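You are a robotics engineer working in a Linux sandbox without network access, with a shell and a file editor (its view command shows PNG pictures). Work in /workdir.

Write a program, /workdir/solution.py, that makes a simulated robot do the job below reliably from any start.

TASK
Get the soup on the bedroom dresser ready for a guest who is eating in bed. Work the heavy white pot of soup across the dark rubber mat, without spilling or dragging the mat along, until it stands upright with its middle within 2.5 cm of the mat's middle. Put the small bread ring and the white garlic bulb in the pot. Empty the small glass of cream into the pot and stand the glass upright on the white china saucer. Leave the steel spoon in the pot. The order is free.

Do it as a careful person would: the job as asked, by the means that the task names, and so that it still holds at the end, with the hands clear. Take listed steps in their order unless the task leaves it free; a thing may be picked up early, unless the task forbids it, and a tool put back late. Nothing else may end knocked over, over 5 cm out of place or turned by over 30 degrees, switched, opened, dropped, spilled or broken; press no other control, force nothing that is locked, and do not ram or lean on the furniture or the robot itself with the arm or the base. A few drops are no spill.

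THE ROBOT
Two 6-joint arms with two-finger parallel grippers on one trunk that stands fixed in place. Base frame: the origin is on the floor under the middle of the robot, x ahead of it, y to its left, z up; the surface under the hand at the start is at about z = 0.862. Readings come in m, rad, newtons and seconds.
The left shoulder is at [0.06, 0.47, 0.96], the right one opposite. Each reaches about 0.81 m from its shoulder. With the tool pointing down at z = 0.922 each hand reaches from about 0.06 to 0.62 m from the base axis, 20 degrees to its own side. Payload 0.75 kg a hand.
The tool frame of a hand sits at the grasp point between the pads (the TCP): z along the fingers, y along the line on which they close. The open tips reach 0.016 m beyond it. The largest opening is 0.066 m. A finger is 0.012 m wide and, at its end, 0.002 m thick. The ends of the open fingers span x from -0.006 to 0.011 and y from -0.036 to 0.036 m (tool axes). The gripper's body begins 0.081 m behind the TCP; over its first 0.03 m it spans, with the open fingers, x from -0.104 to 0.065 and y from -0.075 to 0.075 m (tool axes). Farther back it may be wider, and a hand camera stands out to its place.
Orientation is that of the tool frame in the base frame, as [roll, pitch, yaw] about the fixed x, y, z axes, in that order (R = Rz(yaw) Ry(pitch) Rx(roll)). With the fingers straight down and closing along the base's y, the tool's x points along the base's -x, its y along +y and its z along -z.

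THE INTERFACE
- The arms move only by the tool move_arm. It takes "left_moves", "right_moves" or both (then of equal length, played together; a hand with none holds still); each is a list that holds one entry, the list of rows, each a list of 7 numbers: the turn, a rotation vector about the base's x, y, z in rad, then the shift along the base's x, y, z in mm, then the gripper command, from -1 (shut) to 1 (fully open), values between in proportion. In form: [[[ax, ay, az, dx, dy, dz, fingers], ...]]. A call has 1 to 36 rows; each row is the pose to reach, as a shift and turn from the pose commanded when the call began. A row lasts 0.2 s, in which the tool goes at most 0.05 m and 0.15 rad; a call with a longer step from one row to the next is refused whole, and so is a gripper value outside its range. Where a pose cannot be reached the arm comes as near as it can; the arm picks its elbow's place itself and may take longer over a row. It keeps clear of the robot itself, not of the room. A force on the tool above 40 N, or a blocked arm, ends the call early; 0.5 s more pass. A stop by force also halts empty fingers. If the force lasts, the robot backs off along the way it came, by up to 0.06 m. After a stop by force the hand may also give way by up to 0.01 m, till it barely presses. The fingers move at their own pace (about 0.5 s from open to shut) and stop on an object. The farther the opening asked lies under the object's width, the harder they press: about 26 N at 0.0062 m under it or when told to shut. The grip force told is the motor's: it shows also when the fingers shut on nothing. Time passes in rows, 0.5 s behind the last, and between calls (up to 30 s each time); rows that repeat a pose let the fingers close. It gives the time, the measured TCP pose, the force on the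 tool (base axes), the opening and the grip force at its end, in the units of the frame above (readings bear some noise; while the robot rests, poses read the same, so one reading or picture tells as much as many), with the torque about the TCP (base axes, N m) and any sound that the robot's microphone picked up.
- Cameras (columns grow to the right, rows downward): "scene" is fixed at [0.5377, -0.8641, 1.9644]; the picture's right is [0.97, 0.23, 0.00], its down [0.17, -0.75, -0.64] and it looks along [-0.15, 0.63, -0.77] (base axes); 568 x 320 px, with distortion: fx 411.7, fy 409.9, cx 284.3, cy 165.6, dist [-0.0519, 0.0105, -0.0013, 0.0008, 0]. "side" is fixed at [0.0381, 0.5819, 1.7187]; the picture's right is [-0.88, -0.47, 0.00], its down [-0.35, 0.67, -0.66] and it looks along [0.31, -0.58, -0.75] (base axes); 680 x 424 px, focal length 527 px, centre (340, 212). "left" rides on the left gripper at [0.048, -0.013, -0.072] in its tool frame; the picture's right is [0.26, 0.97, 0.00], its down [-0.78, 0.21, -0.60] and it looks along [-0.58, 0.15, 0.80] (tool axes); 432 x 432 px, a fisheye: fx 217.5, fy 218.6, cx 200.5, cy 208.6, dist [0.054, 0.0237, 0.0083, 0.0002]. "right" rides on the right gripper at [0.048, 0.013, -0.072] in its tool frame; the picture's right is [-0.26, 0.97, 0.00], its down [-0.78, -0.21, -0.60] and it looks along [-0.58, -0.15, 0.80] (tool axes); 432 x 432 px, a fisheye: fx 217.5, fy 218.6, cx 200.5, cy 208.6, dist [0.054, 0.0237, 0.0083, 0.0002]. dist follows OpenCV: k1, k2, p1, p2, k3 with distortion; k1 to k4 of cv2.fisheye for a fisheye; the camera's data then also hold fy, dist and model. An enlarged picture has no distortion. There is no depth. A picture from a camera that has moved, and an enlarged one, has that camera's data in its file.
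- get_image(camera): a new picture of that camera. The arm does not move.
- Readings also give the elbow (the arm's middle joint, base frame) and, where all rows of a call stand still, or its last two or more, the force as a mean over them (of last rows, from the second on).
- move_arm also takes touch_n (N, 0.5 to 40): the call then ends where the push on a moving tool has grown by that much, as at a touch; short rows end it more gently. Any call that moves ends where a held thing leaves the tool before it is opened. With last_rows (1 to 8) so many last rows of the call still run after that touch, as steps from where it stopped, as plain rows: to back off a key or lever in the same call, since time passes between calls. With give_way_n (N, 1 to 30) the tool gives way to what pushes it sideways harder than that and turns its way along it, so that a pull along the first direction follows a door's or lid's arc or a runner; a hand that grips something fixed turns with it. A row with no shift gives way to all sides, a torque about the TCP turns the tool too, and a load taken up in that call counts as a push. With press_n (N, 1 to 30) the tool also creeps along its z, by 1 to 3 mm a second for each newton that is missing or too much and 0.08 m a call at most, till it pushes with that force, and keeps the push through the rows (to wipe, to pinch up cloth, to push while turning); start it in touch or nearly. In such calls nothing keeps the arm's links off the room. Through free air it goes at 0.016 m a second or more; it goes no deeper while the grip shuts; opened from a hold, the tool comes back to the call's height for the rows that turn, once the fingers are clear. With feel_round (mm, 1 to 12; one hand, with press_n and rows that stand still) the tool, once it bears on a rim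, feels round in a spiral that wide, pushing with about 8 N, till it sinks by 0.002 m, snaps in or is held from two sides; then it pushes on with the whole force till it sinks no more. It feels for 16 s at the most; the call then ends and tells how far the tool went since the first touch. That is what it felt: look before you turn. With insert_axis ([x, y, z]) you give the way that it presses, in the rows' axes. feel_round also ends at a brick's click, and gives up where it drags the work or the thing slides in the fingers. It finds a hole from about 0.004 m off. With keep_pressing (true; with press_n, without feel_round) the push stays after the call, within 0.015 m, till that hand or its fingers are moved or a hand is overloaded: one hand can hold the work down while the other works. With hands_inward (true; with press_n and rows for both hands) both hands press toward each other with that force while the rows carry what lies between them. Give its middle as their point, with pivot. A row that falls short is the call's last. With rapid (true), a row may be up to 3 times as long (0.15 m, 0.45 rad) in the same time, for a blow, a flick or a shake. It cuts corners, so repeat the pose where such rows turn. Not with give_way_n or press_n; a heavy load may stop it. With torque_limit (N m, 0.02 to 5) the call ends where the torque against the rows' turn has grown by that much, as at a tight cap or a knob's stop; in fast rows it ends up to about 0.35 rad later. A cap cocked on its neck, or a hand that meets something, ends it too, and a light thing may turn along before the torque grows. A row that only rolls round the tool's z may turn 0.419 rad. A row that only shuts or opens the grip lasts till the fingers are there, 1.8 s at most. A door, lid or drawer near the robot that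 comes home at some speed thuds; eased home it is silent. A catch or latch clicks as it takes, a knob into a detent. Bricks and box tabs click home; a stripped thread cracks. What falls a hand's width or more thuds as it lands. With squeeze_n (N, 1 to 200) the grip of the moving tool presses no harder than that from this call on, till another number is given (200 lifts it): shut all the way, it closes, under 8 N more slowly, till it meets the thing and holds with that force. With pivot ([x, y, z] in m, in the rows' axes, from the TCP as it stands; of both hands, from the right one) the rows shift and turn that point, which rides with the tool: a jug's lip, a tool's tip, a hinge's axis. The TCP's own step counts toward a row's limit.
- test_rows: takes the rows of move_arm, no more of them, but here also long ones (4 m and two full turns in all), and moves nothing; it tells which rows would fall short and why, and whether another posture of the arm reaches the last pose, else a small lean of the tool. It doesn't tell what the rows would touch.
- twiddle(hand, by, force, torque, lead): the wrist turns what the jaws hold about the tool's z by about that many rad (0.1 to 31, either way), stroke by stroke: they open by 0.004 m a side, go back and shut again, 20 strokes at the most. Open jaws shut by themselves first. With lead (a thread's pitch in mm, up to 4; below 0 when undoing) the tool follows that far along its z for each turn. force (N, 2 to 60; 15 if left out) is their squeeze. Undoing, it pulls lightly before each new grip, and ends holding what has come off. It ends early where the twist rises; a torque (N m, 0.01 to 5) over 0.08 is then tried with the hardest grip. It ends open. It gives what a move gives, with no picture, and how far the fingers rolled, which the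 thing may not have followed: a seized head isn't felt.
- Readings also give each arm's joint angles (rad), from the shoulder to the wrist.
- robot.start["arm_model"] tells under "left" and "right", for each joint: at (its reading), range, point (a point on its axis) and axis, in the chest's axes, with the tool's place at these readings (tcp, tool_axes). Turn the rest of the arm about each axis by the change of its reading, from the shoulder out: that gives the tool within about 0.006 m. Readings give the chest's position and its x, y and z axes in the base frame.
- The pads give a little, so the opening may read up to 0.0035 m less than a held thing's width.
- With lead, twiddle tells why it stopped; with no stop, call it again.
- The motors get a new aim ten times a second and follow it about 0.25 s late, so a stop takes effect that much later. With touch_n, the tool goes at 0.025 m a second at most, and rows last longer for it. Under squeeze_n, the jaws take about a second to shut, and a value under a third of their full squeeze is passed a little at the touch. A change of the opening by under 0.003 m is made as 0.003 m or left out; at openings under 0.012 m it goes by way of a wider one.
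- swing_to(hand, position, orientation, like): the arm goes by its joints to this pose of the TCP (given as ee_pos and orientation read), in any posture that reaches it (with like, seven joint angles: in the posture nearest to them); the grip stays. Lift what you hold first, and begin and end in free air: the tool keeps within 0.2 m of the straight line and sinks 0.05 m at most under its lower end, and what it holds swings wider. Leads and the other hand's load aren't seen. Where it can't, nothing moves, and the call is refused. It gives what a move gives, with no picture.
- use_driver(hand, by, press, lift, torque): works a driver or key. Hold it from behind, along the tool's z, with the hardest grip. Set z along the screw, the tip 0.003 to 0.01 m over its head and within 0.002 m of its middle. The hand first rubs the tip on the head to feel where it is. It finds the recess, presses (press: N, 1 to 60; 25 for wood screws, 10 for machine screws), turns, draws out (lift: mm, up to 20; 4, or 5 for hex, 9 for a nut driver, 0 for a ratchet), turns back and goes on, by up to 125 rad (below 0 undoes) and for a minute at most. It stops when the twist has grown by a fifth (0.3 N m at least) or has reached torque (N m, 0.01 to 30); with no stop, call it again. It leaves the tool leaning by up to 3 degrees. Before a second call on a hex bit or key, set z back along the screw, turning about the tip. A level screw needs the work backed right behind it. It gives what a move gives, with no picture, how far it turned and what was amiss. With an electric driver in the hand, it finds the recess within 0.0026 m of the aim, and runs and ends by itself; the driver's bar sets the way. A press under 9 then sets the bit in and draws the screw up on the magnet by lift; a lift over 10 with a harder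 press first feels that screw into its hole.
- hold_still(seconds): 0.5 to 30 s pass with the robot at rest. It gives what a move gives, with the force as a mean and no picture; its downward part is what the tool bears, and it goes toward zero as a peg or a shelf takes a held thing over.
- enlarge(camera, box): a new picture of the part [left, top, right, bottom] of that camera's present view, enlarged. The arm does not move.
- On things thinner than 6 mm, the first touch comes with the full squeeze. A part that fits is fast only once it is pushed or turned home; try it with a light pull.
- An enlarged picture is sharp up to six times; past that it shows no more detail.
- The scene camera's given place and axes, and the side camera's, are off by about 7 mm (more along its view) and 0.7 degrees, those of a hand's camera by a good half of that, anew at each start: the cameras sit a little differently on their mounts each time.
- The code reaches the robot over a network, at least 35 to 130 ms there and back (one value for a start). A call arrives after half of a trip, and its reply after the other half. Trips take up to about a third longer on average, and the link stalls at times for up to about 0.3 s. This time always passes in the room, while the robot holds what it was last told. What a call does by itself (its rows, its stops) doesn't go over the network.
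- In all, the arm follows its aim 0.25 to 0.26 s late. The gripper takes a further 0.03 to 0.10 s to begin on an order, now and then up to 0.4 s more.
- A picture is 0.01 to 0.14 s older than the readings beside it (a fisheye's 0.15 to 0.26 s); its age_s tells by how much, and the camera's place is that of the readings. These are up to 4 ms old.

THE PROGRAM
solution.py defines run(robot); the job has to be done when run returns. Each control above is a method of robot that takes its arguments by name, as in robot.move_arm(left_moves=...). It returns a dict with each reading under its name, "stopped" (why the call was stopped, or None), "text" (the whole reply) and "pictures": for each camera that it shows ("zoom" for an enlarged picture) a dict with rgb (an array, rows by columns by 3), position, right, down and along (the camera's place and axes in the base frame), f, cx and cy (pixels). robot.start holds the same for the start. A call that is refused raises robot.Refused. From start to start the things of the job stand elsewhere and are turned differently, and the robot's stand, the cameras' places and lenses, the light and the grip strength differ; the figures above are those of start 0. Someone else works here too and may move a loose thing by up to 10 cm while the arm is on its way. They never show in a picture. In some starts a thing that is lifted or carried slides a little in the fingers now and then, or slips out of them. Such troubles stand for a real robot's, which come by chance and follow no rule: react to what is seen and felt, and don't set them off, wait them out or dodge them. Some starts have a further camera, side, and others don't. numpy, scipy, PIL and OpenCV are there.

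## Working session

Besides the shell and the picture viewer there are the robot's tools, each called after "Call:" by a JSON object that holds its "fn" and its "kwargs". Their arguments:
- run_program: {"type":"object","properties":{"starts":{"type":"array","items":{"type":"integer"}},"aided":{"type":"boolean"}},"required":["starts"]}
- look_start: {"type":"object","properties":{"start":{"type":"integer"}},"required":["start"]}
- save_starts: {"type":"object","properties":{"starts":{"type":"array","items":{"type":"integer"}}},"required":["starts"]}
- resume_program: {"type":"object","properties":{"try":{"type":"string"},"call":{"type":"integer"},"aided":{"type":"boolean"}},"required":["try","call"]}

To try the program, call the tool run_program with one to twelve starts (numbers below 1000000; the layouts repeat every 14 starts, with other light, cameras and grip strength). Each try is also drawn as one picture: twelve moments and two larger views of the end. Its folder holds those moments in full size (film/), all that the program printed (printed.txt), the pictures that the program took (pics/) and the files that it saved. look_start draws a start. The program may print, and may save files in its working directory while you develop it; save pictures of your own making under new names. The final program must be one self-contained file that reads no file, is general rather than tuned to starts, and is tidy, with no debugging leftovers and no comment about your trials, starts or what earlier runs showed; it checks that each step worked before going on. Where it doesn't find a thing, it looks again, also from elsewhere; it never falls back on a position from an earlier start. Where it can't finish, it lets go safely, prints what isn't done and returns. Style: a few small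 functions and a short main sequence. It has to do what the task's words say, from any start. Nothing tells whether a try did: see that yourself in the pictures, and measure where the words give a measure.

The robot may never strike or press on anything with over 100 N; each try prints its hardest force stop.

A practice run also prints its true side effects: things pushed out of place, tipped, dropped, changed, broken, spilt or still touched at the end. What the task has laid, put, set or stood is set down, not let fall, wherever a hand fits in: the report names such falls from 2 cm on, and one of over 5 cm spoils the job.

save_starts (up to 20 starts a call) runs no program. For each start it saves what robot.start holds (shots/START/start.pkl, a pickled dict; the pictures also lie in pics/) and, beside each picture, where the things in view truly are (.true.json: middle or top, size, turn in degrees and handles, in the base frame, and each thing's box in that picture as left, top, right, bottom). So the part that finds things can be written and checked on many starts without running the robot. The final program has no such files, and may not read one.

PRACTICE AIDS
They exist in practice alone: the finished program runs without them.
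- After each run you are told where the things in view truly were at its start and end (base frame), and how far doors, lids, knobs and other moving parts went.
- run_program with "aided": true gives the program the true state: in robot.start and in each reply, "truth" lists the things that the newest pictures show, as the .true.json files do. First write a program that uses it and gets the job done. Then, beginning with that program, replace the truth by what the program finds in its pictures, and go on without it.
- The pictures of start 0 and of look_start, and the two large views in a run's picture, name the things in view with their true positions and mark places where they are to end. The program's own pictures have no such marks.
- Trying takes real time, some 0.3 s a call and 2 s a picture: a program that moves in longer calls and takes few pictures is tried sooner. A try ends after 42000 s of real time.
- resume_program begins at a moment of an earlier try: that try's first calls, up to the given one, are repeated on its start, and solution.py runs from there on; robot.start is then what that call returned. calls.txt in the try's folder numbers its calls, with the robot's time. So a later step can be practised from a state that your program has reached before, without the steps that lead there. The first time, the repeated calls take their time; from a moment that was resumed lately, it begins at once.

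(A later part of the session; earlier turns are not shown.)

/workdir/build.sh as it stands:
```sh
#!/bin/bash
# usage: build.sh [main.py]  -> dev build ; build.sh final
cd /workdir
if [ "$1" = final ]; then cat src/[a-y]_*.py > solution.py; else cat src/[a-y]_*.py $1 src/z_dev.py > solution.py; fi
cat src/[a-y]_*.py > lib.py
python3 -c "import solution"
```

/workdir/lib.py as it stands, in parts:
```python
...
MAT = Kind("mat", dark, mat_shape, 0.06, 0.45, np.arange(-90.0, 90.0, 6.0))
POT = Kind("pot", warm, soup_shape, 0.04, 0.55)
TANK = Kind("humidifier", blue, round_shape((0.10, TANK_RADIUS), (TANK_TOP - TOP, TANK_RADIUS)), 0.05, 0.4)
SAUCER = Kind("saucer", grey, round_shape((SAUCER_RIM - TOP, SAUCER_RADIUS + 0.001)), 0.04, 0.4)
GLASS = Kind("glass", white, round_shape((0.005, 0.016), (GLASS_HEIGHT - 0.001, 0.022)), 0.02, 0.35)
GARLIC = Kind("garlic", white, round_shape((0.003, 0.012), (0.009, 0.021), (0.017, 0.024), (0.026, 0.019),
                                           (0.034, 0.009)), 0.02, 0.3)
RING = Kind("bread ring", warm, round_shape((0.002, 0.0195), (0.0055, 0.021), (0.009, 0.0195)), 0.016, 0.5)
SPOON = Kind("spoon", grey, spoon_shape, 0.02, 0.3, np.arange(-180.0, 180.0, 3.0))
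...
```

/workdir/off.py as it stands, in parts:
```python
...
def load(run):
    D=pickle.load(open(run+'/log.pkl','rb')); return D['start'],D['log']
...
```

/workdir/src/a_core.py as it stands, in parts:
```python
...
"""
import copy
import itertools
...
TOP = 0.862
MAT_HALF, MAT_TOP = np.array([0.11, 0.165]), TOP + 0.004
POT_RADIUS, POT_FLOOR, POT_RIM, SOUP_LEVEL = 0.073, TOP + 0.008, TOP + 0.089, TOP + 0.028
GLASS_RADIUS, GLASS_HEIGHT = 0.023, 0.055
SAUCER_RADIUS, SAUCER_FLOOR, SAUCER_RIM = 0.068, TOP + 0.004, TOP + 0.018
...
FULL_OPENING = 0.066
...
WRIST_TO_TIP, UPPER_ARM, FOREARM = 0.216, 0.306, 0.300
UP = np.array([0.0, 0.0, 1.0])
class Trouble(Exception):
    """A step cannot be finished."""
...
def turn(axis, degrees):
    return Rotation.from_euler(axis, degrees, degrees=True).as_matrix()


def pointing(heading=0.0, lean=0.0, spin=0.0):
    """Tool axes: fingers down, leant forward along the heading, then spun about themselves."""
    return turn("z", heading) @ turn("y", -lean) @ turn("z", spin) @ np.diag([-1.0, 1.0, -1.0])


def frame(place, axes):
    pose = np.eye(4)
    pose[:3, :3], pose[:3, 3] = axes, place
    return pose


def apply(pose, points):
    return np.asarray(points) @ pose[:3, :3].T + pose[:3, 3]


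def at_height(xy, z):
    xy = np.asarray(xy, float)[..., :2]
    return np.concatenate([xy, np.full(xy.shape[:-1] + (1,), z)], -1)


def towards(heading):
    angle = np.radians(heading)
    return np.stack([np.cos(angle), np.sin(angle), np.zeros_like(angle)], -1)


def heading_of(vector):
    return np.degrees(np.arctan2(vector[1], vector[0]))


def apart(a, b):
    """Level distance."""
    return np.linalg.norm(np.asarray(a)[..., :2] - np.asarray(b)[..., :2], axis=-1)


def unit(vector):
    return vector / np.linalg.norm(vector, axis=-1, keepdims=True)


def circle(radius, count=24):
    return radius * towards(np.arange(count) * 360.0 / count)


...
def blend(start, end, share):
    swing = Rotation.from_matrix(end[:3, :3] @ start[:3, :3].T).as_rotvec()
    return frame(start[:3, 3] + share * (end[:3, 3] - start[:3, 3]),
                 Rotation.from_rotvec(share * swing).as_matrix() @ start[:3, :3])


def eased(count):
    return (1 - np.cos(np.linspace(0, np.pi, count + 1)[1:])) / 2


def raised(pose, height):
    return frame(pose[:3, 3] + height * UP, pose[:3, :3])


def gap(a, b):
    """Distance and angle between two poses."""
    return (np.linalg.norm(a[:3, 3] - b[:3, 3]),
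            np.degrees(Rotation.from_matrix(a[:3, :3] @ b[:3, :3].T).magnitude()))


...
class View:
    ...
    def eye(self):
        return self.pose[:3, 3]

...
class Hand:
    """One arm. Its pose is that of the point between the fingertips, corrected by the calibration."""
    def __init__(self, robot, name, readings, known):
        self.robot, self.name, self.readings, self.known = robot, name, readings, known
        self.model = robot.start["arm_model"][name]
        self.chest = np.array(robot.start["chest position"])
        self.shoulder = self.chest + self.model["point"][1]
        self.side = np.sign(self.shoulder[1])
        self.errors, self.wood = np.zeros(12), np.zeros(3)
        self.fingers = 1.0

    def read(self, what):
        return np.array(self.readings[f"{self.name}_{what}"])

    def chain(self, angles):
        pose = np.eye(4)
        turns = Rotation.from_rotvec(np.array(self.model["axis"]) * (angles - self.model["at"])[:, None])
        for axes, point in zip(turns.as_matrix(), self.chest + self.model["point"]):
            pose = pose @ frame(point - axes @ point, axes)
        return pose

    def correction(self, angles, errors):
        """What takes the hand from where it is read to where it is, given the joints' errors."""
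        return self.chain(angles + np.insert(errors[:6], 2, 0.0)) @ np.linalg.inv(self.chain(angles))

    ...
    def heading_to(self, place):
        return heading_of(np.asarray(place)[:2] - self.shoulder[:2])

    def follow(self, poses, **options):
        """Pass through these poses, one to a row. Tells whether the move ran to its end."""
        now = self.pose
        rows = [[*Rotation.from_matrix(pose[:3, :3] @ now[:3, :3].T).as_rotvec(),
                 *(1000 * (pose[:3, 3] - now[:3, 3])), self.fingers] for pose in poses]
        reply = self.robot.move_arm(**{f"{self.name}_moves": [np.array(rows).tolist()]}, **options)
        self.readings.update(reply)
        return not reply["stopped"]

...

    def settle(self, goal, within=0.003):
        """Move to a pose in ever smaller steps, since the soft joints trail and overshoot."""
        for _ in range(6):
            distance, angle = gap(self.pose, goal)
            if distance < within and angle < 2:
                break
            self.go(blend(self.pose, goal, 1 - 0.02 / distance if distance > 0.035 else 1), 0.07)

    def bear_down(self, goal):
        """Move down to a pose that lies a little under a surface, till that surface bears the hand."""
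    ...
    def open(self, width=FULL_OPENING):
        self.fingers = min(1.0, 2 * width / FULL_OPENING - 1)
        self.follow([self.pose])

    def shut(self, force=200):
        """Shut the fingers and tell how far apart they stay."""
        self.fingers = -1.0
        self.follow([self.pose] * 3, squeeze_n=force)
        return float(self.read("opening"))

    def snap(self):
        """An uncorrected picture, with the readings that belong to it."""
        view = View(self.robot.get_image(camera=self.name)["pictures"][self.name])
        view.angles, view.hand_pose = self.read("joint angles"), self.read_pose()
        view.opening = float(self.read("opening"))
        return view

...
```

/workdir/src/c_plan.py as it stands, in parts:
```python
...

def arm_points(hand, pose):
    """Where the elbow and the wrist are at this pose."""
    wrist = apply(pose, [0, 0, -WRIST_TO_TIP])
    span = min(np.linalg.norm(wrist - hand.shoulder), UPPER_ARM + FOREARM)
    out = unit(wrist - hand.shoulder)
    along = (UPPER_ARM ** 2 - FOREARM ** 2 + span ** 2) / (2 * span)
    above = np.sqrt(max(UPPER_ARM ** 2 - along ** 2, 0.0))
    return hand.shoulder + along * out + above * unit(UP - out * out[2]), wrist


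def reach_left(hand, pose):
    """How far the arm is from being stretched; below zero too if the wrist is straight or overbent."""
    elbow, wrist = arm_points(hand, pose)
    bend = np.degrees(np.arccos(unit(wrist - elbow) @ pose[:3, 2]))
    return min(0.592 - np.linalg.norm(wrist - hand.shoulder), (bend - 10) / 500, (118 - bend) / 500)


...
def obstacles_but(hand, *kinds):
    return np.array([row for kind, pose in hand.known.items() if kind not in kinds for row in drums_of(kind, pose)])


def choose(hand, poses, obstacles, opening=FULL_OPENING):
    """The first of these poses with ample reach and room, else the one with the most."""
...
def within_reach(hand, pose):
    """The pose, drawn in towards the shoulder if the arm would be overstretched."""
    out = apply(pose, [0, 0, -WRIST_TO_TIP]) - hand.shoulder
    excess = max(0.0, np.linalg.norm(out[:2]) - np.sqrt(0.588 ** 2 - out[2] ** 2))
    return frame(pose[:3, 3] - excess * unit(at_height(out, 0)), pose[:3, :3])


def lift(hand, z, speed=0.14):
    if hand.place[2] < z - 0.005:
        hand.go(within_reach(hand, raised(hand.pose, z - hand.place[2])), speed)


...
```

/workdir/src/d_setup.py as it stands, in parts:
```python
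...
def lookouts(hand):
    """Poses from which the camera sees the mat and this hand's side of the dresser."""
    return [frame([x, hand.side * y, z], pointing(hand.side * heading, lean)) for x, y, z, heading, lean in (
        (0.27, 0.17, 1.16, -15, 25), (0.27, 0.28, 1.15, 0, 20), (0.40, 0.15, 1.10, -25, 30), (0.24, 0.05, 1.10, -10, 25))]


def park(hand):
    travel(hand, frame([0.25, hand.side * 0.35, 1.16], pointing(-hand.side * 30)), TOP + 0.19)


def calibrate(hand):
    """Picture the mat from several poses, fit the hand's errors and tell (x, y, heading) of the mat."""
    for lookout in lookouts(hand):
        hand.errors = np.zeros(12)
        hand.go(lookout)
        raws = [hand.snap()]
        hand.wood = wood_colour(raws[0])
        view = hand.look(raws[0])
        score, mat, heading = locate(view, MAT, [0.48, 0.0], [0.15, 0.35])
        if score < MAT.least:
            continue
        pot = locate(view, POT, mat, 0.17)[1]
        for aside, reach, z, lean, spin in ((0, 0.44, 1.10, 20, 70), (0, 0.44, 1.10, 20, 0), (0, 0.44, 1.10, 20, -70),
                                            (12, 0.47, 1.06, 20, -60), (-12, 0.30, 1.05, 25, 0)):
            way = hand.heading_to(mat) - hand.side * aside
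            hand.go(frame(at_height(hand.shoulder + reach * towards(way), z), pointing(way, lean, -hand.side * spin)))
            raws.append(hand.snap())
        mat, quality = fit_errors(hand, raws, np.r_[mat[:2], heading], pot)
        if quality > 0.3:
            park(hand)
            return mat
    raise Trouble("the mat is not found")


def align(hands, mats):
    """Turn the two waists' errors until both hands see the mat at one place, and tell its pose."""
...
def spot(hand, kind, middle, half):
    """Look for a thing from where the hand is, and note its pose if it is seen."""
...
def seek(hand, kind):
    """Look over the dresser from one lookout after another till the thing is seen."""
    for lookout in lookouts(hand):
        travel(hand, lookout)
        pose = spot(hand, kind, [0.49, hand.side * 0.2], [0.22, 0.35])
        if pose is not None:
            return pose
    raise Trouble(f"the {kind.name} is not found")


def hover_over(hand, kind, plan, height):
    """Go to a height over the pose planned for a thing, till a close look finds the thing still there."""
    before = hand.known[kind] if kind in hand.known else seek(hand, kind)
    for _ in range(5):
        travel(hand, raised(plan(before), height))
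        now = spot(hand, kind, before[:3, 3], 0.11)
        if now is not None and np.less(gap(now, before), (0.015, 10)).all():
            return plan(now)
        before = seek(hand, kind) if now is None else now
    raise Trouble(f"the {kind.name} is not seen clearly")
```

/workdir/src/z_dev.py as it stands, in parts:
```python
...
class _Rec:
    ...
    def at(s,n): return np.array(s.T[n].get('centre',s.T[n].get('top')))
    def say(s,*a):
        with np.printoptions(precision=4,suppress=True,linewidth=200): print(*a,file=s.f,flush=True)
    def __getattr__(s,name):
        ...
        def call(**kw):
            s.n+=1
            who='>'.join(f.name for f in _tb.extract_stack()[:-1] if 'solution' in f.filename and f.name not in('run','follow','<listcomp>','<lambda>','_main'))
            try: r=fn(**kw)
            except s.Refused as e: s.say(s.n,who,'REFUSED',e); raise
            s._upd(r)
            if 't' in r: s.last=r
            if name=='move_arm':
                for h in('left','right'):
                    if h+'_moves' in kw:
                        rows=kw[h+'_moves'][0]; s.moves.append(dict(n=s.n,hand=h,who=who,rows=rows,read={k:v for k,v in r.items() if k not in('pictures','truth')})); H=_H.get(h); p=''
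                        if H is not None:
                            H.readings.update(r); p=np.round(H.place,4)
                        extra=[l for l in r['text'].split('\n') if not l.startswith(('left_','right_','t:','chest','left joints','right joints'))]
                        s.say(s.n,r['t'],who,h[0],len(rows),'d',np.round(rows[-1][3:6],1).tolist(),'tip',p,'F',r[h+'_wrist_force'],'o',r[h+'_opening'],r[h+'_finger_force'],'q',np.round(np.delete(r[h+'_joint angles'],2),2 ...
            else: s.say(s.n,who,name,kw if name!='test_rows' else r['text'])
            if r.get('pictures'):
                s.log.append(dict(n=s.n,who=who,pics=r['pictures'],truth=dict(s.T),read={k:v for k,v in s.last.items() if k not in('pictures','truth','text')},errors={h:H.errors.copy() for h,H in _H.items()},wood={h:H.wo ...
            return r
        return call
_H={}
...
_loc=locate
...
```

```bash
cd /workdir && python3 - <<'EOF'
s=open('src/a_core.py').read()
a=s.index("    def chain(self"); b=s.index("    def correction(")
s=s[:a]+'''    def chain(self, angles):
        pose = np.eye(4)
        for point, axis, angle in zip(self.model["point"], self.model["axis"], angles - self.model["at"]):
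            pose = pose @ hinge(self.chest + point, np.multiply(axis, angle))
        return pose

'''+s[b:]
s=s.replace('''def apply(pose, points):''','''def hinge(point, rotation_vector):
    axes = Rotation.from_rotvec(rotation_vector).as_matrix()
    return frame(point - axes @ point, axes)


def apply(pose, points):''')
a=s.index("    def follow(self"); b=s.index("    def settle(")
s=s[:a]+'''    def arm(self, pose):
        """Where the elbow and the wrist are at this pose."""
        wrist = apply(pose, [0, 0, -WRIST_TO_TIP])
        span = min(np.linalg.norm(wrist - self.shoulder), UPPER_ARM + FOREARM)
        out = unit(wrist - self.shoulder)
        along = (UPPER_ARM ** 2 - FOREARM ** 2 + span ** 2) / (2 * span)
        above = np.sqrt(max(UPPER_ARM ** 2 - along ** 2, 0.0))
        return self.shoulder + along * out + above * unit(UP - out * out[2]), wrist

    def bends(self, pose):
        """How far the shoulder and the elbow are bent at this pose, in radians."""
        elbow, wrist = self.arm(pose)
        out = towards(self.heading_to(wrist))
        upper, fore = (np.arctan2(link @ out, link[2]) for link in (elbow - self.shoulder, wrist - elbow))
        return np.array([upper, fore - upper])

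    def led(self, pose, lead):
        """The pose with the shoulder and the elbow bent further by this lead."""
        elbow, wrist = self.arm(pose)
        axis = towards(self.heading_to(wrist) + 90)
        return hinge(self.shoulder, axis * lead[0]) @ hinge(elbow, axis * lead[1]) @ pose

    def follow(self, poses, **options):
        """Pass through these poses, one to a row. The command leads each joint by what its friction takes."""
        now, lead, rows = self.pose, self.lead, []
        bends = [self.bends(pose) for pose in [now, *poses]]
        for pose, change in zip(poses, np.diff(bends, axis=0)):
            lead = np.clip(lead + np.clip(3 * change, -0.012, 0.012), -self.play, self.play)
            aim = self.led(pose, lead - self.lead)
            rows.append([*Rotation.from_matrix(aim[:3, :3] @ now[:3, :3].T).as_rotvec(),
                         *(1000 * (aim[:3, 3] - now[:3, 3])), self.fingers])
        self.readings.update(self.robot.move_arm(**{f"{self.name}_moves": [np.array(rows).tolist()]}, **options))
        self.lead = np.clip(lead + bends[-1] - self.bends(self.pose), -self.play, self.play)
        if self.readings["stopped"]:
            self.lead = np.zeros(2)
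            raise Trouble(f"the {self.name} hand was stopped: {self.readings['stopped']}")

    def go(self, goal, speed=0.11):
        """Move straight and smoothly to a pose."""
        start = self.pose
        distance, angle = gap(start, goal)
        poses = [blend(start, goal, share) for share in eased(int(max(distance / speed, angle / 22) / 0.2) + 3)]
        for first in range(0, len(poses), 36):
            self.follow(poses[first:first + 36])

    def measure_play(self, swing=0.07):
        """Bend the shoulder and the elbow there and back: the way back falls short by twice their play."""
        for sign in (1, -1):
            goal = self.led(self.pose, [sign * swing, -sign * swing])
            self.go(goal)
        self.play = np.clip((self.bends(self.pose) - self.bends(goal)) * [0.45, -0.45], 0, 0.03)
        self.lead = self.play * [-1, 1]

'''+s[b:]
s=s.replace("        self.fingers = 1.0\n","        self.play, self.lead = np.zeros(2), np.zeros(2)\n        self.fingers, self.load = 1.0, None\n",1)
s=s.replace('''        self.fingers = min(1.0, 2 * width / FULL_OPENING - 1)
        self.follow([self.pose])''','''        self.fingers, self.load = min(1.0, 2 * width / FULL_OPENING - 1), None
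        self.follow([self.pose])''')
open('src/a_core.py','w').write(s)

s=open('src/c_plan.py').read()
a=s.index("def arm_points"); b=s.index("def reach_left")
s=(s[:a]+s[b:]).replace("arm_points(hand, pose)","hand.arm(pose)")
a=s.index("def lift(")
s=s[:a]+'''def lift(hand, z, speed=0.11):
    for _ in range(3):
        if hand.place[2] < z - 0.01:
            hand.go(within_reach(hand, raised(hand.pose, z - hand.place[2])), speed)


def travel(hand, goal, z=TOP + 0.155, speed=0.11):
    """Go to a pose over the top of what stands on the dresser."""
    if np.less(gap(hand.pose, goal), (0.02, 5)).all():
        return
    lift(hand, z, speed)
    if goal[2, 3] < z:
        hand.go(within_reach(hand, raised(goal, z - goal[2, 3])), speed)
    hand.go(within_reach(hand, goal), speed)


'''
open('src/c_plan.py','w').write(s)

s=open('src/d_setup.py').read()
s=s.replace('''    for lookout in lookouts(hand):
        hand.errors = np.zeros(12)
''','''    hand.go(lookouts(hand)[0])
    hand.measure_play()
    for lookout in lookouts(hand):
        hand.errors = np.zeros(12)
''').replace("        hand.go(lookout)\n","        travel(hand, lookout)\n")
s=s.replace("(0.27, 0.17, 1.16, -15, 25), (0.27, 0.28, 1.15, 0, 20), (0.40, 0.15, 1.10, -25, 30), (0.24, 0.05, 1.10, -10, 25)","(0.27, 0.17, 1.16, -15, 25), (0.42, 0.13, 1.10, -20, 32), (0.27, 0.28, 1.15, 0, 25), (0.24, 0.05, 1.10, -10, 25)")
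a=s.index("def hover_over")
s=s[:a]+'''def look_closely(hand, kind, viewpoint, speed=0.11):
    """Go to the viewpoint that belongs to a thing's pose, till a look from there finds it still in that pose."""
    before = hand.known[kind] if kind in hand.known else seek(hand, kind)
    for _ in range(5):
        travel(hand, viewpoint(before), speed=speed)
        now = spot(hand, kind, before[:3, 3], 0.11)
        if now is not None and np.less(gap(now, before), (0.02, 10)).all():
            return now
        before = seek(hand, kind) if now is None else now
    raise Trouble(f"the {kind.name} is not seen clearly")


def look_at_pot(hand, speed=0.11):
    def viewpoint(pot):
        way = hand.heading_to(pot[:3, 3]) + hand.side * 15
        return frame(at_height(pot[:3, 3] - 0.025 * towards(way), POT_RIM + 0.095), pointing(way, 30))

    return look_closely(hand, POT, viewpoint, speed)


'''
open('src/d_setup.py','w').write(s)

s=open('src/z_dev.py').read()
s=s.replace("    return r\n_main=run",'''    if t and ASSIST and kind not in(MAT,) and p[2]<1.05:
        near=np.all(np.abs(p[:2]-np.asarray(middle)[:2])<np.asarray(half)+.02)
        if near and (r[0]<kind.least or apart(p,r[1])>.03):
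            r=_loc(view,kind,p,.015); DEV.say('#!! ASSIST',kind.name,r)
            r=(1,r[1],r[2]) if r[0]>.2 else (1,at_height(p,TOP),t['yaw']+90 if kind is SPOON else 0.)
    return r
ASSIST=globals().get('ASSIST',False)
_fol=Hand.follow
def _f(s,poses,**k):
    DEV.want=poses[-1]; return _fol(s,poses,**k)
Hand.follow=_f
_main=run''')
s=s.replace("'tip',p,","'tip',p,'e',np.round((p-s.want[:3,3])*1e3).astype(int).tolist(),").replace("'follow',","'follow','_f','go',")
open('src/z_dev.py','w').write(s)
EOF
cat > src/e_steps.py <<'EOF'
# ---------------------------------------------------------------- taking and letting go

Load = collections.namedtuple("Load", "kind hold width taken_at")


def grasp(hand, kind, force, widths):
    """Shut on a thing, lift it a little and note how it is held: the hand's pose as seen from the thing."""
    hand.shut(force)
    pose, place = hand.pose, hand.known.pop(kind)[:3, 3]
    across = unit(at_height(pose[:3, 1], 0))
    thing = frame(place + across * (across @ (pose[:3, 3] - place)), turn("z", heading_of(across) - 90))
    lift(hand, pose[2, 3] + 0.03, 0.04)
    if not widths[0] < hand.read("opening") < widths[1]:
        raise Trouble(f"the {kind.name} is not in the fingers")
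    hand.load = Load(kind, np.linalg.inv(thing) @ pose, hand.read("opening"), pose)
    hand.snap()


def holds(hand):
    return hand.load is not None and hand.read("opening") > 0.5 * hand.load.width


def release(hand, width):
    if not holds(hand):
        raise Trouble(f"the {hand.load.kind.name} has slipped out")
    hand.snap()
    hand.open(width)


# ---------------------------------------------------------------- the cream

def take_glass(hand):
    def plan(glass):
        place = glass[:3, 3]
        ways = hand.heading_to(place) + np.array([0, 10, -10, 20, -20, 30, -30, 45, 60])
        return choose(hand, [frame(place + 0.006 * towards(way) + 0.022 * UP, pointing(way, 30)) for way in ways],
                      obstacles_but(hand, GLASS))

    hand.open()
    grip = plan(look_closely(hand, GLASS, lambda glass: raised(plan(glass), 0.07)))
    hand.settle(raised(grip, 0.045), 0.004)
    hand.settle(grip)
    grasp(hand, GLASS, 200, (0.03, 0.052))


def pouring_pose(hand, pot, tilt):
    """The hand's pose with the glass tilted about its lip, low over the pot."""
    way = hand.heading_to(pot[:3, 3])
    spout = way + 65 + 60 * tilt / 106
    axes = turn("z", spout) @ turn("y", tilt) @ turn("z", -45)
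    ahead = np.interp(tilt, (40, 80), (0.018, 0.0)) * towards(spout) - 0.006 * towards(way)
    lip = at_height(pot[:3, 3] + ahead, POT_RIM + np.interp(tilt, (0, 25, 70, 106), (0.04, 0.025, 0.03, 0.06)))
    return frame(lip - axes @ (GLASS_RADIUS * towards(45.0) + GLASS_HEIGHT * UP), axes) @ hand.load.hold


def pour_cream(hand):
    if not holds(hand):
        take_glass(hand)
    pot = look_at_pot(hand, 0.07)
    hand.settle(pouring_pose(hand, pot, 0), 0.005)
    for tilts in (np.linspace(0, 60, 17), np.linspace(60, 106, 15)):
        hand.follow([pouring_pose(hand, pot, tilt) for tilt in tilts[1:]])
        hand.snap()
    hand.follow([hand.pose] * 12)
    hand.follow([raised(pouring_pose(hand, pot, 106 * (1 - share)), 0.06 * share) for share in eased(30)])
    hand.snap()


def stand_glass(hand):
    def plan(saucer):
        place = at_height(saucer[:3, 3], SAUCER_FLOOR - 0.002)
        way = hand.heading_to(place)
        shifts = np.vstack([np.zeros(3), circle(0.012, 8), circle(0.024, 12)])
        return choose(hand, [frame(place + shift, turn("z", way + aside)) @ hand.load.hold
                             for shift in shifts for aside in (0, 10, 20, 30)], obstacles_but(hand, SAUCER))

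    if not holds(hand):
        take_glass(hand)
    hand.bear_down(plan(look_closely(hand, SAUCER, lambda saucer: raised(plan(saucer), 0.09))))
    release(hand, FULL_OPENING)
    lift(hand, hand.place[2] + 0.07, 0.05)
    hand.snap()


# ---------------------------------------------------------------- the pot

def pull_pot(hand):
    def plan(pot):
        wall = [0, hand.side * (POT_RADIUS - 0.002), POT_RIM - TOP - 0.03]
        return pot @ frame(wall, turn("x", -hand.side * 3) @ pointing(0, 15))

    hand.open(0.036)
    pot = look_closely(hand, POT, lambda pot: raised(plan(pot), 0.09))
    hand.settle(raised(plan(pot), 0.045), 0.005)
    hand.settle(plan(pot), 0.004)
    hand.shut()
    end = frame(hand.place + hand.known[MAT][:3, 3] - pot[:3, 3], hand.pose[:3, :3])
    for _ in range(12):
        left = apart(hand.place, end[:3, 3])
        if left < 0.003:
            break
        hand.go(blend(hand.pose, end, min(1, 0.03 / left)), 0.02)
    hand.snap(); DEV.say('##', DEV.at('small enamel pot'), DEV.at('bar mat'), DEV.T['bar mat']['yaw'], DEV.T['small enamel pot']['tilt'])
    hand.open(0.036)
    lift(hand, TOP + 0.16, 0.07)
    spot(hand, POT, hand.known[MAT][:3, 3], 0.1)


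# ---------------------------------------------------------------- the bread ring and the garlic

def take_food(hand, kind, height):
    def plan(food):
        place = food[:3, 3] + height * UP
        return choose(hand, [frame(place, pointing(hand.heading_to(place) + aside, lean)) for lean in (8, 20, 30)
                             for aside in (0, 20, -20, 40, -40, 60, -60, 80, -80)], obstacles_but(hand, kind))

    hand.open()
    grip = plan(look_closely(hand, kind, lambda food: raised(plan(food), 0.08)))
    hand.settle(raised(grip, 0.04), 0.004)
    hand.settle(grip, 0.0025)
    grasp(hand, kind, 10, (0.025, 0.056))


def lay_in_pot(hand, aside, ahead, lean):
    pot = look_at_pot(hand)[:3, 3]
    way = hand.heading_to(pot) + aside
    goal = frame(at_height(pot + ahead * towards(way), SOUP_LEVEL + 0.005), pointing(way, lean))
    way_in = [within_reach(hand, goal @ frame([0, 0, -back], np.eye(3))) for back in (0.09, 0.045, 0.0)]
    for pose in way_in:
        hand.settle(pose, 0.005)
    release(hand, hand.read("opening") + 0.009)
    for pose in way_in[-2::-1]:
        hand.go(pose, 0.06)
    hand.open()
    look_at_pot(hand)


def add_ring(hand):
    if not holds(hand):
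        take_food(hand, RING, 0.003)
    lay_in_pot(hand, 0, -0.006, 5)


def add_garlic(hand):
    if not holds(hand):
        take_food(hand, GARLIC, 0.012)
    lay_in_pot(hand, 35, 0.025, 16)


# ---------------------------------------------------------------- the spoon

def take_spoon(hand):
    def plan(spoon):
        return choose(hand, [spoon @ frame([-back, 0, -0.002], turn("x", roll) @ pointing(0, lean))
                             for roll in (0, 4, 8) for back in (0.1, 0.09) for lean in (20, 25, 15, 30)],
                      obstacles_but(hand, SPOON), 0.03)

    hand.open()
    grip = plan(look_closely(hand, SPOON, lambda spoon: raised(plan(spoon), 0.1)))
    hand.open(0.03)
    hand.bear_down(grip)
    grasp(hand, SPOON, 200, (0.002, 0.014))


def lay_spoon_aside(hand):
    if not holds(hand):
        take_spoon(hand)
    spoon = hand.known[MAT] @ frame([MAT_HALF[0] + 0.124, hand.side * (MAT_HALF[1] - 0.033), 0], np.eye(3))
    hand.go(raised(spoon @ hand.load.hold, 0.03), 0.07)
    hand.bear_down(raised(spoon @ hand.load.hold, -0.001))
    release(hand, 0.03)
    hand.known[SPOON] = spoon
    lift(hand, TOP + 0.08, 0.07)


def stand_spoon(hand):
    if not holds(hand):
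        take_spoon(hand)
    pot = look_at_pot(hand)[:3, 3]
    way = hand.heading_to(pot) + hand.side * 30
    for height, slope in ((0.105, 8), (0.075, 15), (0.042, 24), (0.012, 33)):
        tip = frame(at_height(pot + 0.052 * towards(way), POT_FLOOR + height), turn("z", way) @ turn("y", slope))
        hand.settle(tip @ frame([-0.03, 0, -0.004], np.eye(3)) @ hand.load.hold, 0.005)
    release(hand, 0.025); DEV.say('##', DEV.T['soup spoon'])
    lift(hand, TOP + 0.16, 0.05)
    hand.open()
    look_at_pot(hand); DEV.say('##', DEV.T['soup spoon'])


EOF
sed -i 's/^import copy/import collections\nimport copy/' src/a_core.py
cat > p4.py <<'EOF'
ASSIST=True
def attempt(step,hand):
    for _ in range(3):
        try: step(hand); return
        except Trouble as t:
            DEV.say('#!! TROUBLE',step.__name__,t); hand.snap(); DEV.say('#',[(n,DEV.T[n]['centre'],DEV.T[n]['tilt']) for n in('small glass','garlic','hard bread ring','soup spoon')])
            if not holds(hand): hand.open()
def run(robot):
    rd,known=dict(robot.start),{}; L,R=Hand(robot,'left',rd,known),Hand(robot,'right',rd,known)
    known[MAT]=align((R,L),[calibrate(R),calibrate(L)]); DEV.say('## play',np.degrees(R.play),np.degrees(L.play))
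    seek(L,TANK); seek(L,POT); seek(L,SAUCER); seek(L,GLASS)
    attempt(pour_cream,L); attempt(stand_glass,L); park(L)
    for lo in lookouts(R)[::-1]: travel(R,lo); R.snap()
    for s in(lay_spoon_aside,pull_pot,lambda h:(seek(h,GARLIC),seek(h,RING)),add_ring,add_garlic,stand_spoon): attempt(s,R)
    park(R)
EOF
./build.sh p4.py
```

```text
(no output)
```

Call:
{"fn": "run_program", "kwargs": {"starts": [1,4,8], "aided": true}}

```text
start 1: the program ran to its end; ended at 394 s after 241 calls; force stops 1, the hardest at 41 N; side effects: none; picture: runs/008_start1/film.png
truly, at the start (base frame, m): small enamel pot middle [0.42, 0.03, 0.908], turned 0.0 degrees; bar mat middle [0.42, -0.05, 0.864], turned -90.0 degrees; hard bread ring middle [0.294, -0.285, 0.867], turned -76.0 degrees; garlic middle [0.39, -0.379, 0.882], turned 88.0 degrees; small glass middle [0.375, 0.161, 0.89], turned 97.0 degrees; saucer top [0.497, 0.2, 0.866], turned 9.0 degrees; soup spoon middle [0.591, -0.067, 0.866], turned -90.0 degrees; humidifier dial middle [0.375, 0.42, 0.906], turned to 0.0 degrees (shut 0.0, open 90.0); air humidifier middle [0.494, 0.4, 1.009], turned -90.0 degrees; lid middle [0.6, 0.55, 1.055], turned -90.0 degrees; desk fan vanes middle [0.531, -0.71, 1.082], turned to 0.0 degrees (shut 0.0, open 180.0); phone charging pad middle [0.528, -0.5, 0.867], turned -90.0 degrees; bottle of soft water middle [0.6, 0.55, 0.961], turned -90.0 degrees; desk fan speed dial middle [0.515, -0.71, 0.909], turned to 0.0 degrees (shut 0.0, open 120.0); battery charger middle [0.525, -0.3, 0.877], turned -90.0 degrees; desk fan middle [0.582, -0.71, 1.026], turned -90.0 degrees
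truly, at the end (base frame, m): small enamel pot middle [0.419, -0.049, 0.908], turned -1.0 degrees; bar mat middle [0.42, -0.051, 0.864], turned -90.0 degrees; hard bread ring middle [0.424, -0.083, 0.89], turned -79.0 degrees; small pot top [0.419, -0.049, 0.87], turned -1.0 degrees; garlic middle [0.419, -0.024, 0.89], turned 159.0 degrees; small glass middle [0.506, 0.199, 0.894], turned 146.0 degrees; saucer top [0.497, 0.2, 0.866], turned 9.0 degrees; soup spoon middle [0.401, -0.052, 0.918], turned -77.0 degrees; humidifier dial middle [0.375, 0.42, 0.906], turned to 0.0 degrees (shut 0.0, open 90.0); air humidifier middle [0.494, 0.4, 1.009], turned -90.0 degrees; battery charger middle [0.525, -0.3, 0.877], turned -90.0 degrees; radio tuning knob middle [0.599, -0.339, 1.445], turned to 0.0 degrees (shut 0.0, open 270.0); radio volume knob middle [0.599, -0.299, 1.445], turned to 0.0 degrees (shut 0.0, open 270.0); saucer middle [0.497, 0.2, 0.872], turned 9.0 degrees; phone charging pad middle [0.528, -0.5, 0.867], turned -90.0 degrees
truly, parts that move: humidifier dial turns from 0 (shut) to 90 (open) degrees: 0 at the start, 0 to 0 on the way, 0 at the end; desk fan vanes turns from 0 (shut) to 180 (open) degrees: 0 at the start, 0 to 0 on the way, 0 at the end; desk fan speed dial turns from 0 (shut) to 120 (open) degrees: 0 at the start, 0 to 0 on the way, 0 at the end; radio volume knob turns from 0 (shut) to 270 (open) degrees: 0 at the start, 0 to 0 on the way, 0 at the end; battery charger middle spring contact slides from 0 (shut) to 4 (open) mm: -0 at the start, -0 to -0 on the way, -0 at the end; battery charger right spring contact slides from 0 (shut) to 4 (open) mm: -0 at the start, -0 to -0 on the way, -0 at the end; battery charger left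 spring contact slides from 0 (shut) to 4 (open) mm: -0 at the start, -0 to -0 on the way, -0 at the end; radio tuning knob turns from 0 (shut) to 270 (open) degrees: 0 at the start, 0 to 0 on the way, 0 at the end

start 4: the program ran to its end; ended at 388 s after 253 calls; force stops 3, the hardest at 42 N; side effects: none; picture: runs/008_start4/film.png
truly, at the start (base frame, m): small enamel pot middle [0.42, 0.03, 0.908], turned 0.0 degrees; bar mat middle [0.42, -0.05, 0.864], turned -90.0 degrees; hard bread ring middle [0.367, -0.314, 0.867], turned 31.0 degrees; small pot top [0.42, 0.03, 0.87], turned 0.0 degrees; garlic middle [0.437, -0.278, 0.882], turned -90.0 degrees; small glass middle [0.379, 0.204, 0.89], turned -139.0 degrees; saucer top [0.638, 0.18, 0.866], turned -92.0 degrees; soup spoon middle [0.591, -0.067, 0.866], turned -90.0 degrees; humidifier dial middle [0.375, 0.42, 0.906], turned to 0.0 degrees (shut 0.0, open 90.0); air humidifier middle [0.494, 0.4, 1.009], turned -90.0 degrees; lid middle [0.6, 0.55, 1.055], turned -90.0 degrees; desk fan vanes middle [0.531, -0.71, 1.082], turned to 0.0 degrees (shut 0.0, open 180.0); phone charging pad middle [0.528, -0.5, 0.867], turned -90.0 degrees; bottle of soft water middle [0.6, 0.55, 0.961], turned -90.0 degrees; battery charger middle [0.525, -0.3, 0.877], turned -90.0 degrees; desk fan speed dial middle [0.515, -0.71, 0.909], turned to 0.0 degrees (shut 0.0, open 120.0)
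truly, at the end (base frame, m): small enamel pot middle [0.419, -0.045, 0.908], turned 0.0 degrees; bar mat middle [0.42, -0.05, 0.864], turned -90.0 degrees; hard bread ring middle [0.416, -0.064, 0.891], turned 53.0 degrees; small pot top [0.419, -0.045, 0.87], turned 0.0 degrees; garlic middle [0.427, -0.017, 0.89], turned -41.0 degrees; small glass middle [0.639, 0.178, 0.894], turned -117.0 degrees; saucer top [0.638, 0.18, 0.866], turned -92.0 degrees; soup spoon middle [0.404, -0.046, 0.917], turned -76.0 degrees; humidifier dial middle [0.375, 0.42, 0.906], turned to 0.0 degrees (shut 0.0, open 90.0); air humidifier middle [0.494, 0.4, 1.009], turned -90.0 degrees; battery charger middle [0.525, -0.3, 0.877], turned -90.0 degrees; radio tuning knob middle [0.599, -0.339, 1.445], turned to 0.0 degrees (shut 0.0, open 270.0); lid middle [0.6, 0.55, 1.055], turned -90.0 degrees; battery charger right spring contact middle [0.566, -0.319, 0.888], slid to -0.0 (shut 0.0, open 0.004); radio volume knob middle [0.599, -0.299, 1.445], turned to 0.0 degrees (shut 0.0, open 270.0); battery charger middle spring contact middle [0.566, -0.3, 0.888], slid to -0.0 (shut 0.0, open 0.004)
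truly, parts that move: humidifier dial turns from 0 (shut) to 90 (open) degrees: 0 at the start, 0 to 0 on the way, 0 at the end; desk fan vanes turns from 0 (shut) to 180 (open) degrees: 0 at the start, 0 to 0 on the way, 0 at the end; desk fan speed dial turns from 0 (shut) to 120 (open) degrees: 0 at the start, 0 to 0 on the way, 0 at the end; battery charger left spring contact slides from 0 (shut) to 4 (open) mm: -0 at the start, -0 to -0 on the way, -0 at the end; battery charger middle spring contact slides from 0 (shut) to 4 (open) mm: -0 at the start, -0 to -0 on the way, -0 at the end; battery charger right spring contact slides from 0 (shut) to 4 (open) mm: -0 at the start, -0 to -0 on the way, -0 at the end; left dresser top drawer slides from 0 (shut) to 300 (open) mm: 0 at the start, 0 to 0 on the way, 0 at the end; radio volume knob turns from 0 (shut) to 270 (open) degrees: 0 at the start, 0 to 0 on the way, 0 at the end

start 8: the program ran to its end; ended at 419 s after 252 calls; force stops 1, the hardest at 49 N; side effects: none; picture: runs/008_start8/film.png
truly, at the start (base frame, m): small enamel pot middle [0.42, -0.02, 0.908], turned 0.0 degrees; bar mat middle [0.42, -0.1, 0.864], turned -90.0 degrees; hard bread ring middle [0.37, -0.339, 0.867], turned 24.0 degrees; small pot top [0.42, -0.02, 0.87], turned 0.0 degrees; garlic middle [0.409, -0.418, 0.882], turned 39.0 degrees; small glass middle [0.391, 0.146, 0.89], turned -146.0 degrees; saucer top [0.648, 0.147, 0.866], turned -104.0 degrees; soup spoon middle [0.591, -0.118, 0.866], turned -90.0 degrees; humidifier dial middle [0.375, 0.37, 0.906], turned to 0.0 degrees (shut 0.0, open 90.0); lid middle [0.6, 0.5, 1.055], turned -90.0 degrees; air humidifier middle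 [0.494, 0.35, 1.009], turned -90.0 degrees; bottle of soft water middle [0.6, 0.5, 0.961], turned -90.0 degrees; home preserves book middle [0.628, 0.422, 1.496], turned -90.0 degrees; winter garden book middle [0.627, 0.489, 1.502], turned -90.0 degrees
truly, at the end (base frame, m): small enamel pot middle [0.418, -0.096, 0.908], turned 0.0 degrees; bar mat middle [0.42, -0.1, 0.864], turned -90.0 degrees; hard bread ring middle [0.411, -0.117, 0.891], turned 90.0 degrees; small pot top [0.418, -0.096, 0.87], turned 0.0 degrees; garlic middle [0.428, -0.069, 0.89], turned 109.0 degrees; small glass middle [0.625, 0.146, 0.894], turned -112.0 degrees; saucer top [0.648, 0.147, 0.866], turned -104.0 degrees; soup spoon middle [0.405, -0.1, 0.916], turned -81.0 degrees; humidifier dial middle [0.375, 0.37, 0.906], turned to 0.0 degrees (shut 0.0, open 90.0); air humidifier middle [0.494, 0.35, 1.009], turned -90.0 degrees; lid middle [0.6, 0.5, 1.055], turned -90.0 degrees; battery charger middle [0.525, -0.35, 0.877], turned -90.0 degrees; radio volume knob middle [0.599, -0.349, 1.445], turned to 0.0 degrees (shut 0.0, open 270.0); radio tuning knob middle [0.598, -0.389, 1.445], turned to 0.0 degrees (shut 0.0, open 270.0)
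truly, parts that move: humidifier dial turns from 0 (shut) to 90 (open) degrees: 0 at the start, 0 to 0 on the way, 0 at the end; battery charger middle spring contact slides from 0 (shut) to 4 (open) mm: -0 at the start, -0 to -0 on the way, -0 at the end; radio volume knob turns from 0 (shut) to 270 (open) degrees: 0 at the start, 0 to 0 on the way, 0 at the end; battery charger left spring contact slides from 0 (shut) to 4 (open) mm: -0 at the start, -0 to -0 on the way, -0 at the end; battery charger right spring contact slides from 0 (shut) to 4 (open) mm: -0 at the start, -0 to -0 on the way, -0 at the end; radio tuning knob turns from 0 (shut) to 270 (open) degrees: 0 at the start, 0 to 0 on the way, 0 at the end; left dresser top drawer slides from 0 (shut) to 300 (open) mm: 0 at the start, 0 to 0 on the way, 0 at the end; right dresser top drawer slides from 0 (shut) to 300 (open) mm: 0 at the start, 0 to 0 on the way, 0 at the end
```

```bash
cd /workdir && for s in 1 4 8; do echo == $s; grep '^#!!\|## play' runs/008_start$s/log.txt | cut -c1-170;  grep -B2 'stopped\|STOP' runs/008_start$s/log.txt | grep -v '^#\|get_image' | sed 's/attempt>//; s/ \+/ /g' | cut -c1-250 | uniq; grep '# locate' runs/008_start$s/log.txt | awk '{printf "%s %s; ",$3,($3=="bread"?$5:$4)}'; echo; done
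```

```text
== 1
#!! ASSIST pot (np.float64(0.4472658158432353), array([0.3917, 0.0139, 0.862 ]), np.float64(0.0))
## play [0.784  0.5132] [0.8429 0.4788]
#!! ASSIST humidifier (-1.0, array([0.4623, 0.3683, 0.862 ]), np.float64(0.0))
#!! TROUBLE lay_spoon_aside the right hand was stopped: stopped in row 1 (right hand): the force on the tool passed its limit at 41 N (the readings are from after the sto
#!! ASSIST pot (np.float64(0.48814918378988903), array([ 0.4251, -0.0462,  0.862 ]), np.float64(0.0))
91 162.3 lay_spoon_aside>take_spoon>bear_down r 5 d [-2.3, 0.2, -21.7] tip [ 0.5762 -0.0717 0.8697] e [2, 0, 10] F [12.2, 10.1, 19.0] o 0.0307 2.4 q [0.68, 0.87, 0.86, -0.11, 1.02, 0.8]
92 163.8 lay_spoon_aside>take_spoon>bear_down r 4 d [-1.8, 0.1, -9.7] tip [ 0.5767 -0.0709 0.8697] e [2, 1, 10] F [-14.9, -12.5, 15.7] o 0.031 2.9 q [0.68, 0.86, 0.87, -0.12, 1.0, 0.81]
93 165.0 lay_spoon_aside>take_spoon>grasp>shut r 3 d [0.0, 0.0, 0.0] tip [ 0.5769 -0.0674 0.8693] e [0, 3, 0] F [19.3, 17.7, 3.8] o 0.0165 0.0 q [0.69, 0.87, 0.87, -0.12, 0.99, 0.81] stops so far: 1, the hardest at 41 N stopped in row 1 (right hand):
mat 0.62; pot 0.81; mat 0.81; pot 1.00; humidifier 0.13; pot 0.97; saucer 0.70; glass 0.95; glass 0.83; pot 0.96; saucer 0.70; spoon 0.44; spoon 0.38; spoon 0.45; spoon 0.44; pot 0.94; pot 0.89; garlic 0.61; bread 0.92; bread 0.97; pot 0.83; pot 0.87; garlic 0.35; pot 0.87; pot 0.86; spoon 0.41; pot 0.49; pot 0.76; 
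== 4
## play [0.9069 0.6112] [0.8592 0.4698]
#!! ASSIST humidifier (-1.0, array([0.4623, 0.3683, 0.862 ]), np.float64(0.0))
#!! TROUBLE lay_spoon_aside the right hand was stopped: stopped in row 3 (right hand): the force on the tool passed its limit at 40 N (the readings are from after the sto
#!! TROUBLE add_ring the right hand was stopped: stopped in row 3 (right hand): the force on the tool passed its limit at 40 N (the readings are from after the stop); the
#!! TROUBLE add_ring the right hand was stopped: stopped in row 3 (right hand): the force on the tool passed its limit at 42 N (the readings are from after the stop); the
99 167.2 lay_spoon_aside>take_spoon>grasp>lift r 4 d [1.2, 1.1, 20.6] tip [ 0.5825 -0.0625 0.8967] e [3, 2, -4] F [-4.2, -5.3, -10.0] o 0.0076 32.6 q [0.72, 0.94, 0.64, -0.21, 1.22, 0.81]
101 168.4 lay_spoon_aside r 11 d [-4.0, -112.5, 4.0] tip [ 0.5811 -0.0642 0.904 ] e [3, 111, 3] F [-26.1, -23.1, -5.9] o 0.0076 31.9 q [0.72, 0.91, 0.67, -0.22, 1.2, 0.81] stops so far: 1, the hardest at 40 N stopped in row 3 (right hand): the force 
--
141 226.6 add_ring>take_food>settle r 4 d [-0.3, -0.5, -22.4] tip [ 0.3737 -0.3138 0.8653] e [-5, -4, 0] F [-1.0, -0.6, 20.8] o 0.0656 0.0 q [0.46, 0.08, 2.12, -0.01, 0.87, 0.02] stops so far: 1, the hardest at 40 N
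142 227.7 add_ring>take_food>settle r 3 d [8.5, 5.1, 2.1] tip [ 0.3754 -0.3126 0.8657] e [-4, -2, 1] F [-25.1, -14.5, 13.9] o 0.0656 0.0 q [0.46, 0.08, 2.12, -0.01, 0.87, 0.0] stops so far: 1, the hardest at 40 N
143 229.0 add_ring>take_food>settle r 3 d [3.7, 2.4, -0.7] tip [ 0.3777 -0.3108 0.8653] e [-1, -1, 0] F [5.4, 2.3, 4.8] o 0.0656 0.8 q [0.46, 0.09, 2.11, -0.01, 0.87, 0.0] stops so far: 2, the hardest at 40 N stopped in row 3 (right hand): the force 
--
154 241.2 add_ring>take_food>settle r 4 d [-8.5, -4.2, -31.3] tip [ 0.3734 -0.313 0.8809] e [-5, -2, -4] F [2.4, 1.8, 7.7] o 0.0656 0.1 q [0.46, 0.05, 2.1, -0.01, 0.93, 0.02] stops so far: 2, the hardest at 40 N
155 242.6 add_ring>take_food>settle r 4 d [-0.6, -0.3, -20.3] tip [ 0.3727 -0.3134 0.8652] e [-6, -3, 0] F [-3.6, -1.2, 25.6] o 0.0656 0.0 q [0.46, 0.08, 2.12, -0.01, 0.88, 0.0] stops so far: 2, the hardest at 40 N
156 244.1 add_ring>take_food>settle r 3 d [11.2, 5.6, 4.1] tip [ 0.3736 -0.3126 0.8655] e [-5, -2, 1] F [4.0, 0.8, 5.2] o 0.0656 0.1 q [0.46, 0.08, 2.12, -0.01, 0.88, -0.01] stops so far: 3, the hardest at 42 N stopped in row 3 (right hand): the forc
mat 0.67; pot 0.89; mat 0.78; pot 0.99; humidifier -1.00; pot 0.96; saucer 0.69; glass 0.91; glass 0.84; pot 0.99; saucer 0.62; spoon 0.44; spoon 0.38; pot 0.93; pot 0.84; garlic 0.61; bread 0.90; bread 0.96; bread 0.97; bread 0.96; pot 0.77; pot 0.91; garlic 0.57; pot 0.91; pot 0.88; spoon 0.46; pot 0.64; pot 0.86; 
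== 8
## play [0.8444 0.4616] [0.9389 0.5636]
#!! ASSIST humidifier (-1.0, array([0.4623, 0.3183, 0.862 ]), np.float64(0.0))
#!! TROUBLE stand_spoon the spoon is not in the fingers
#!! TROUBLE stand_spoon the right hand was stopped: stopped in row 1 (right hand): the force on the tool passed its limit at 49 N (the readings are from after the stop); 
#!! ASSIST pot (np.float64(0.4891494325491098), array([ 0.4263, -0.0866,  0.862 ]), np.float64(0.0))
218 364.6 stand_spoon>take_spoon>bear_down r 5 d [-1.1, -0.7, -17.2] tip [ 0.5574 -0.2674 0.8671] e [-1, 0, 7] F [1.6, 3.5, 19.1] o 0.0287 0.0 q [0.5, 0.57, 1.38, -0.38, 1.03, 1.09]
219 366.1 stand_spoon>take_spoon>bear_down r 4 d [2.4, 0.7, -6.0] tip [ 0.5584 -0.2655 0.8672] e [0, 2, 7] F [-8.0, -0.4, 20.5] o 0.0314 5.3 q [0.5, 0.57, 1.38, -0.37, 1.01, 1.09]
220 367.2 stand_spoon>take_spoon>grasp>shut r 3 d [0.0, 0.0, 0.0] tip [ 0.5601 -0.267 0.8674] e [2, -2, 0] F [2.1, 0.6, -2.0] o 0.0119 0.0 q [0.5, 0.57, 1.39, -0.38, 1.01, 1.09] stops so far: 1, the hardest at 49 N stopped in row 1 (right hand): the 
mat 0.83; pot 0.96; mat 0.69; pot 0.79; humidifier -1.00; pot 0.96; saucer 0.66; glass 0.91; glass 0.78; pot 0.94; saucer 0.47; spoon 0.56; spoon 0.49; pot 0.86; pot 0.89; garlic 0.54; bread 0.90; bread 0.97; pot 0.91; pot 0.96; garlic 0.68; pot 0.94; pot 0.85; spoon 0.52; spoon 0.63; spoon 0.63; spoon 0.59; pot 0.49; pot 0.94; 
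```

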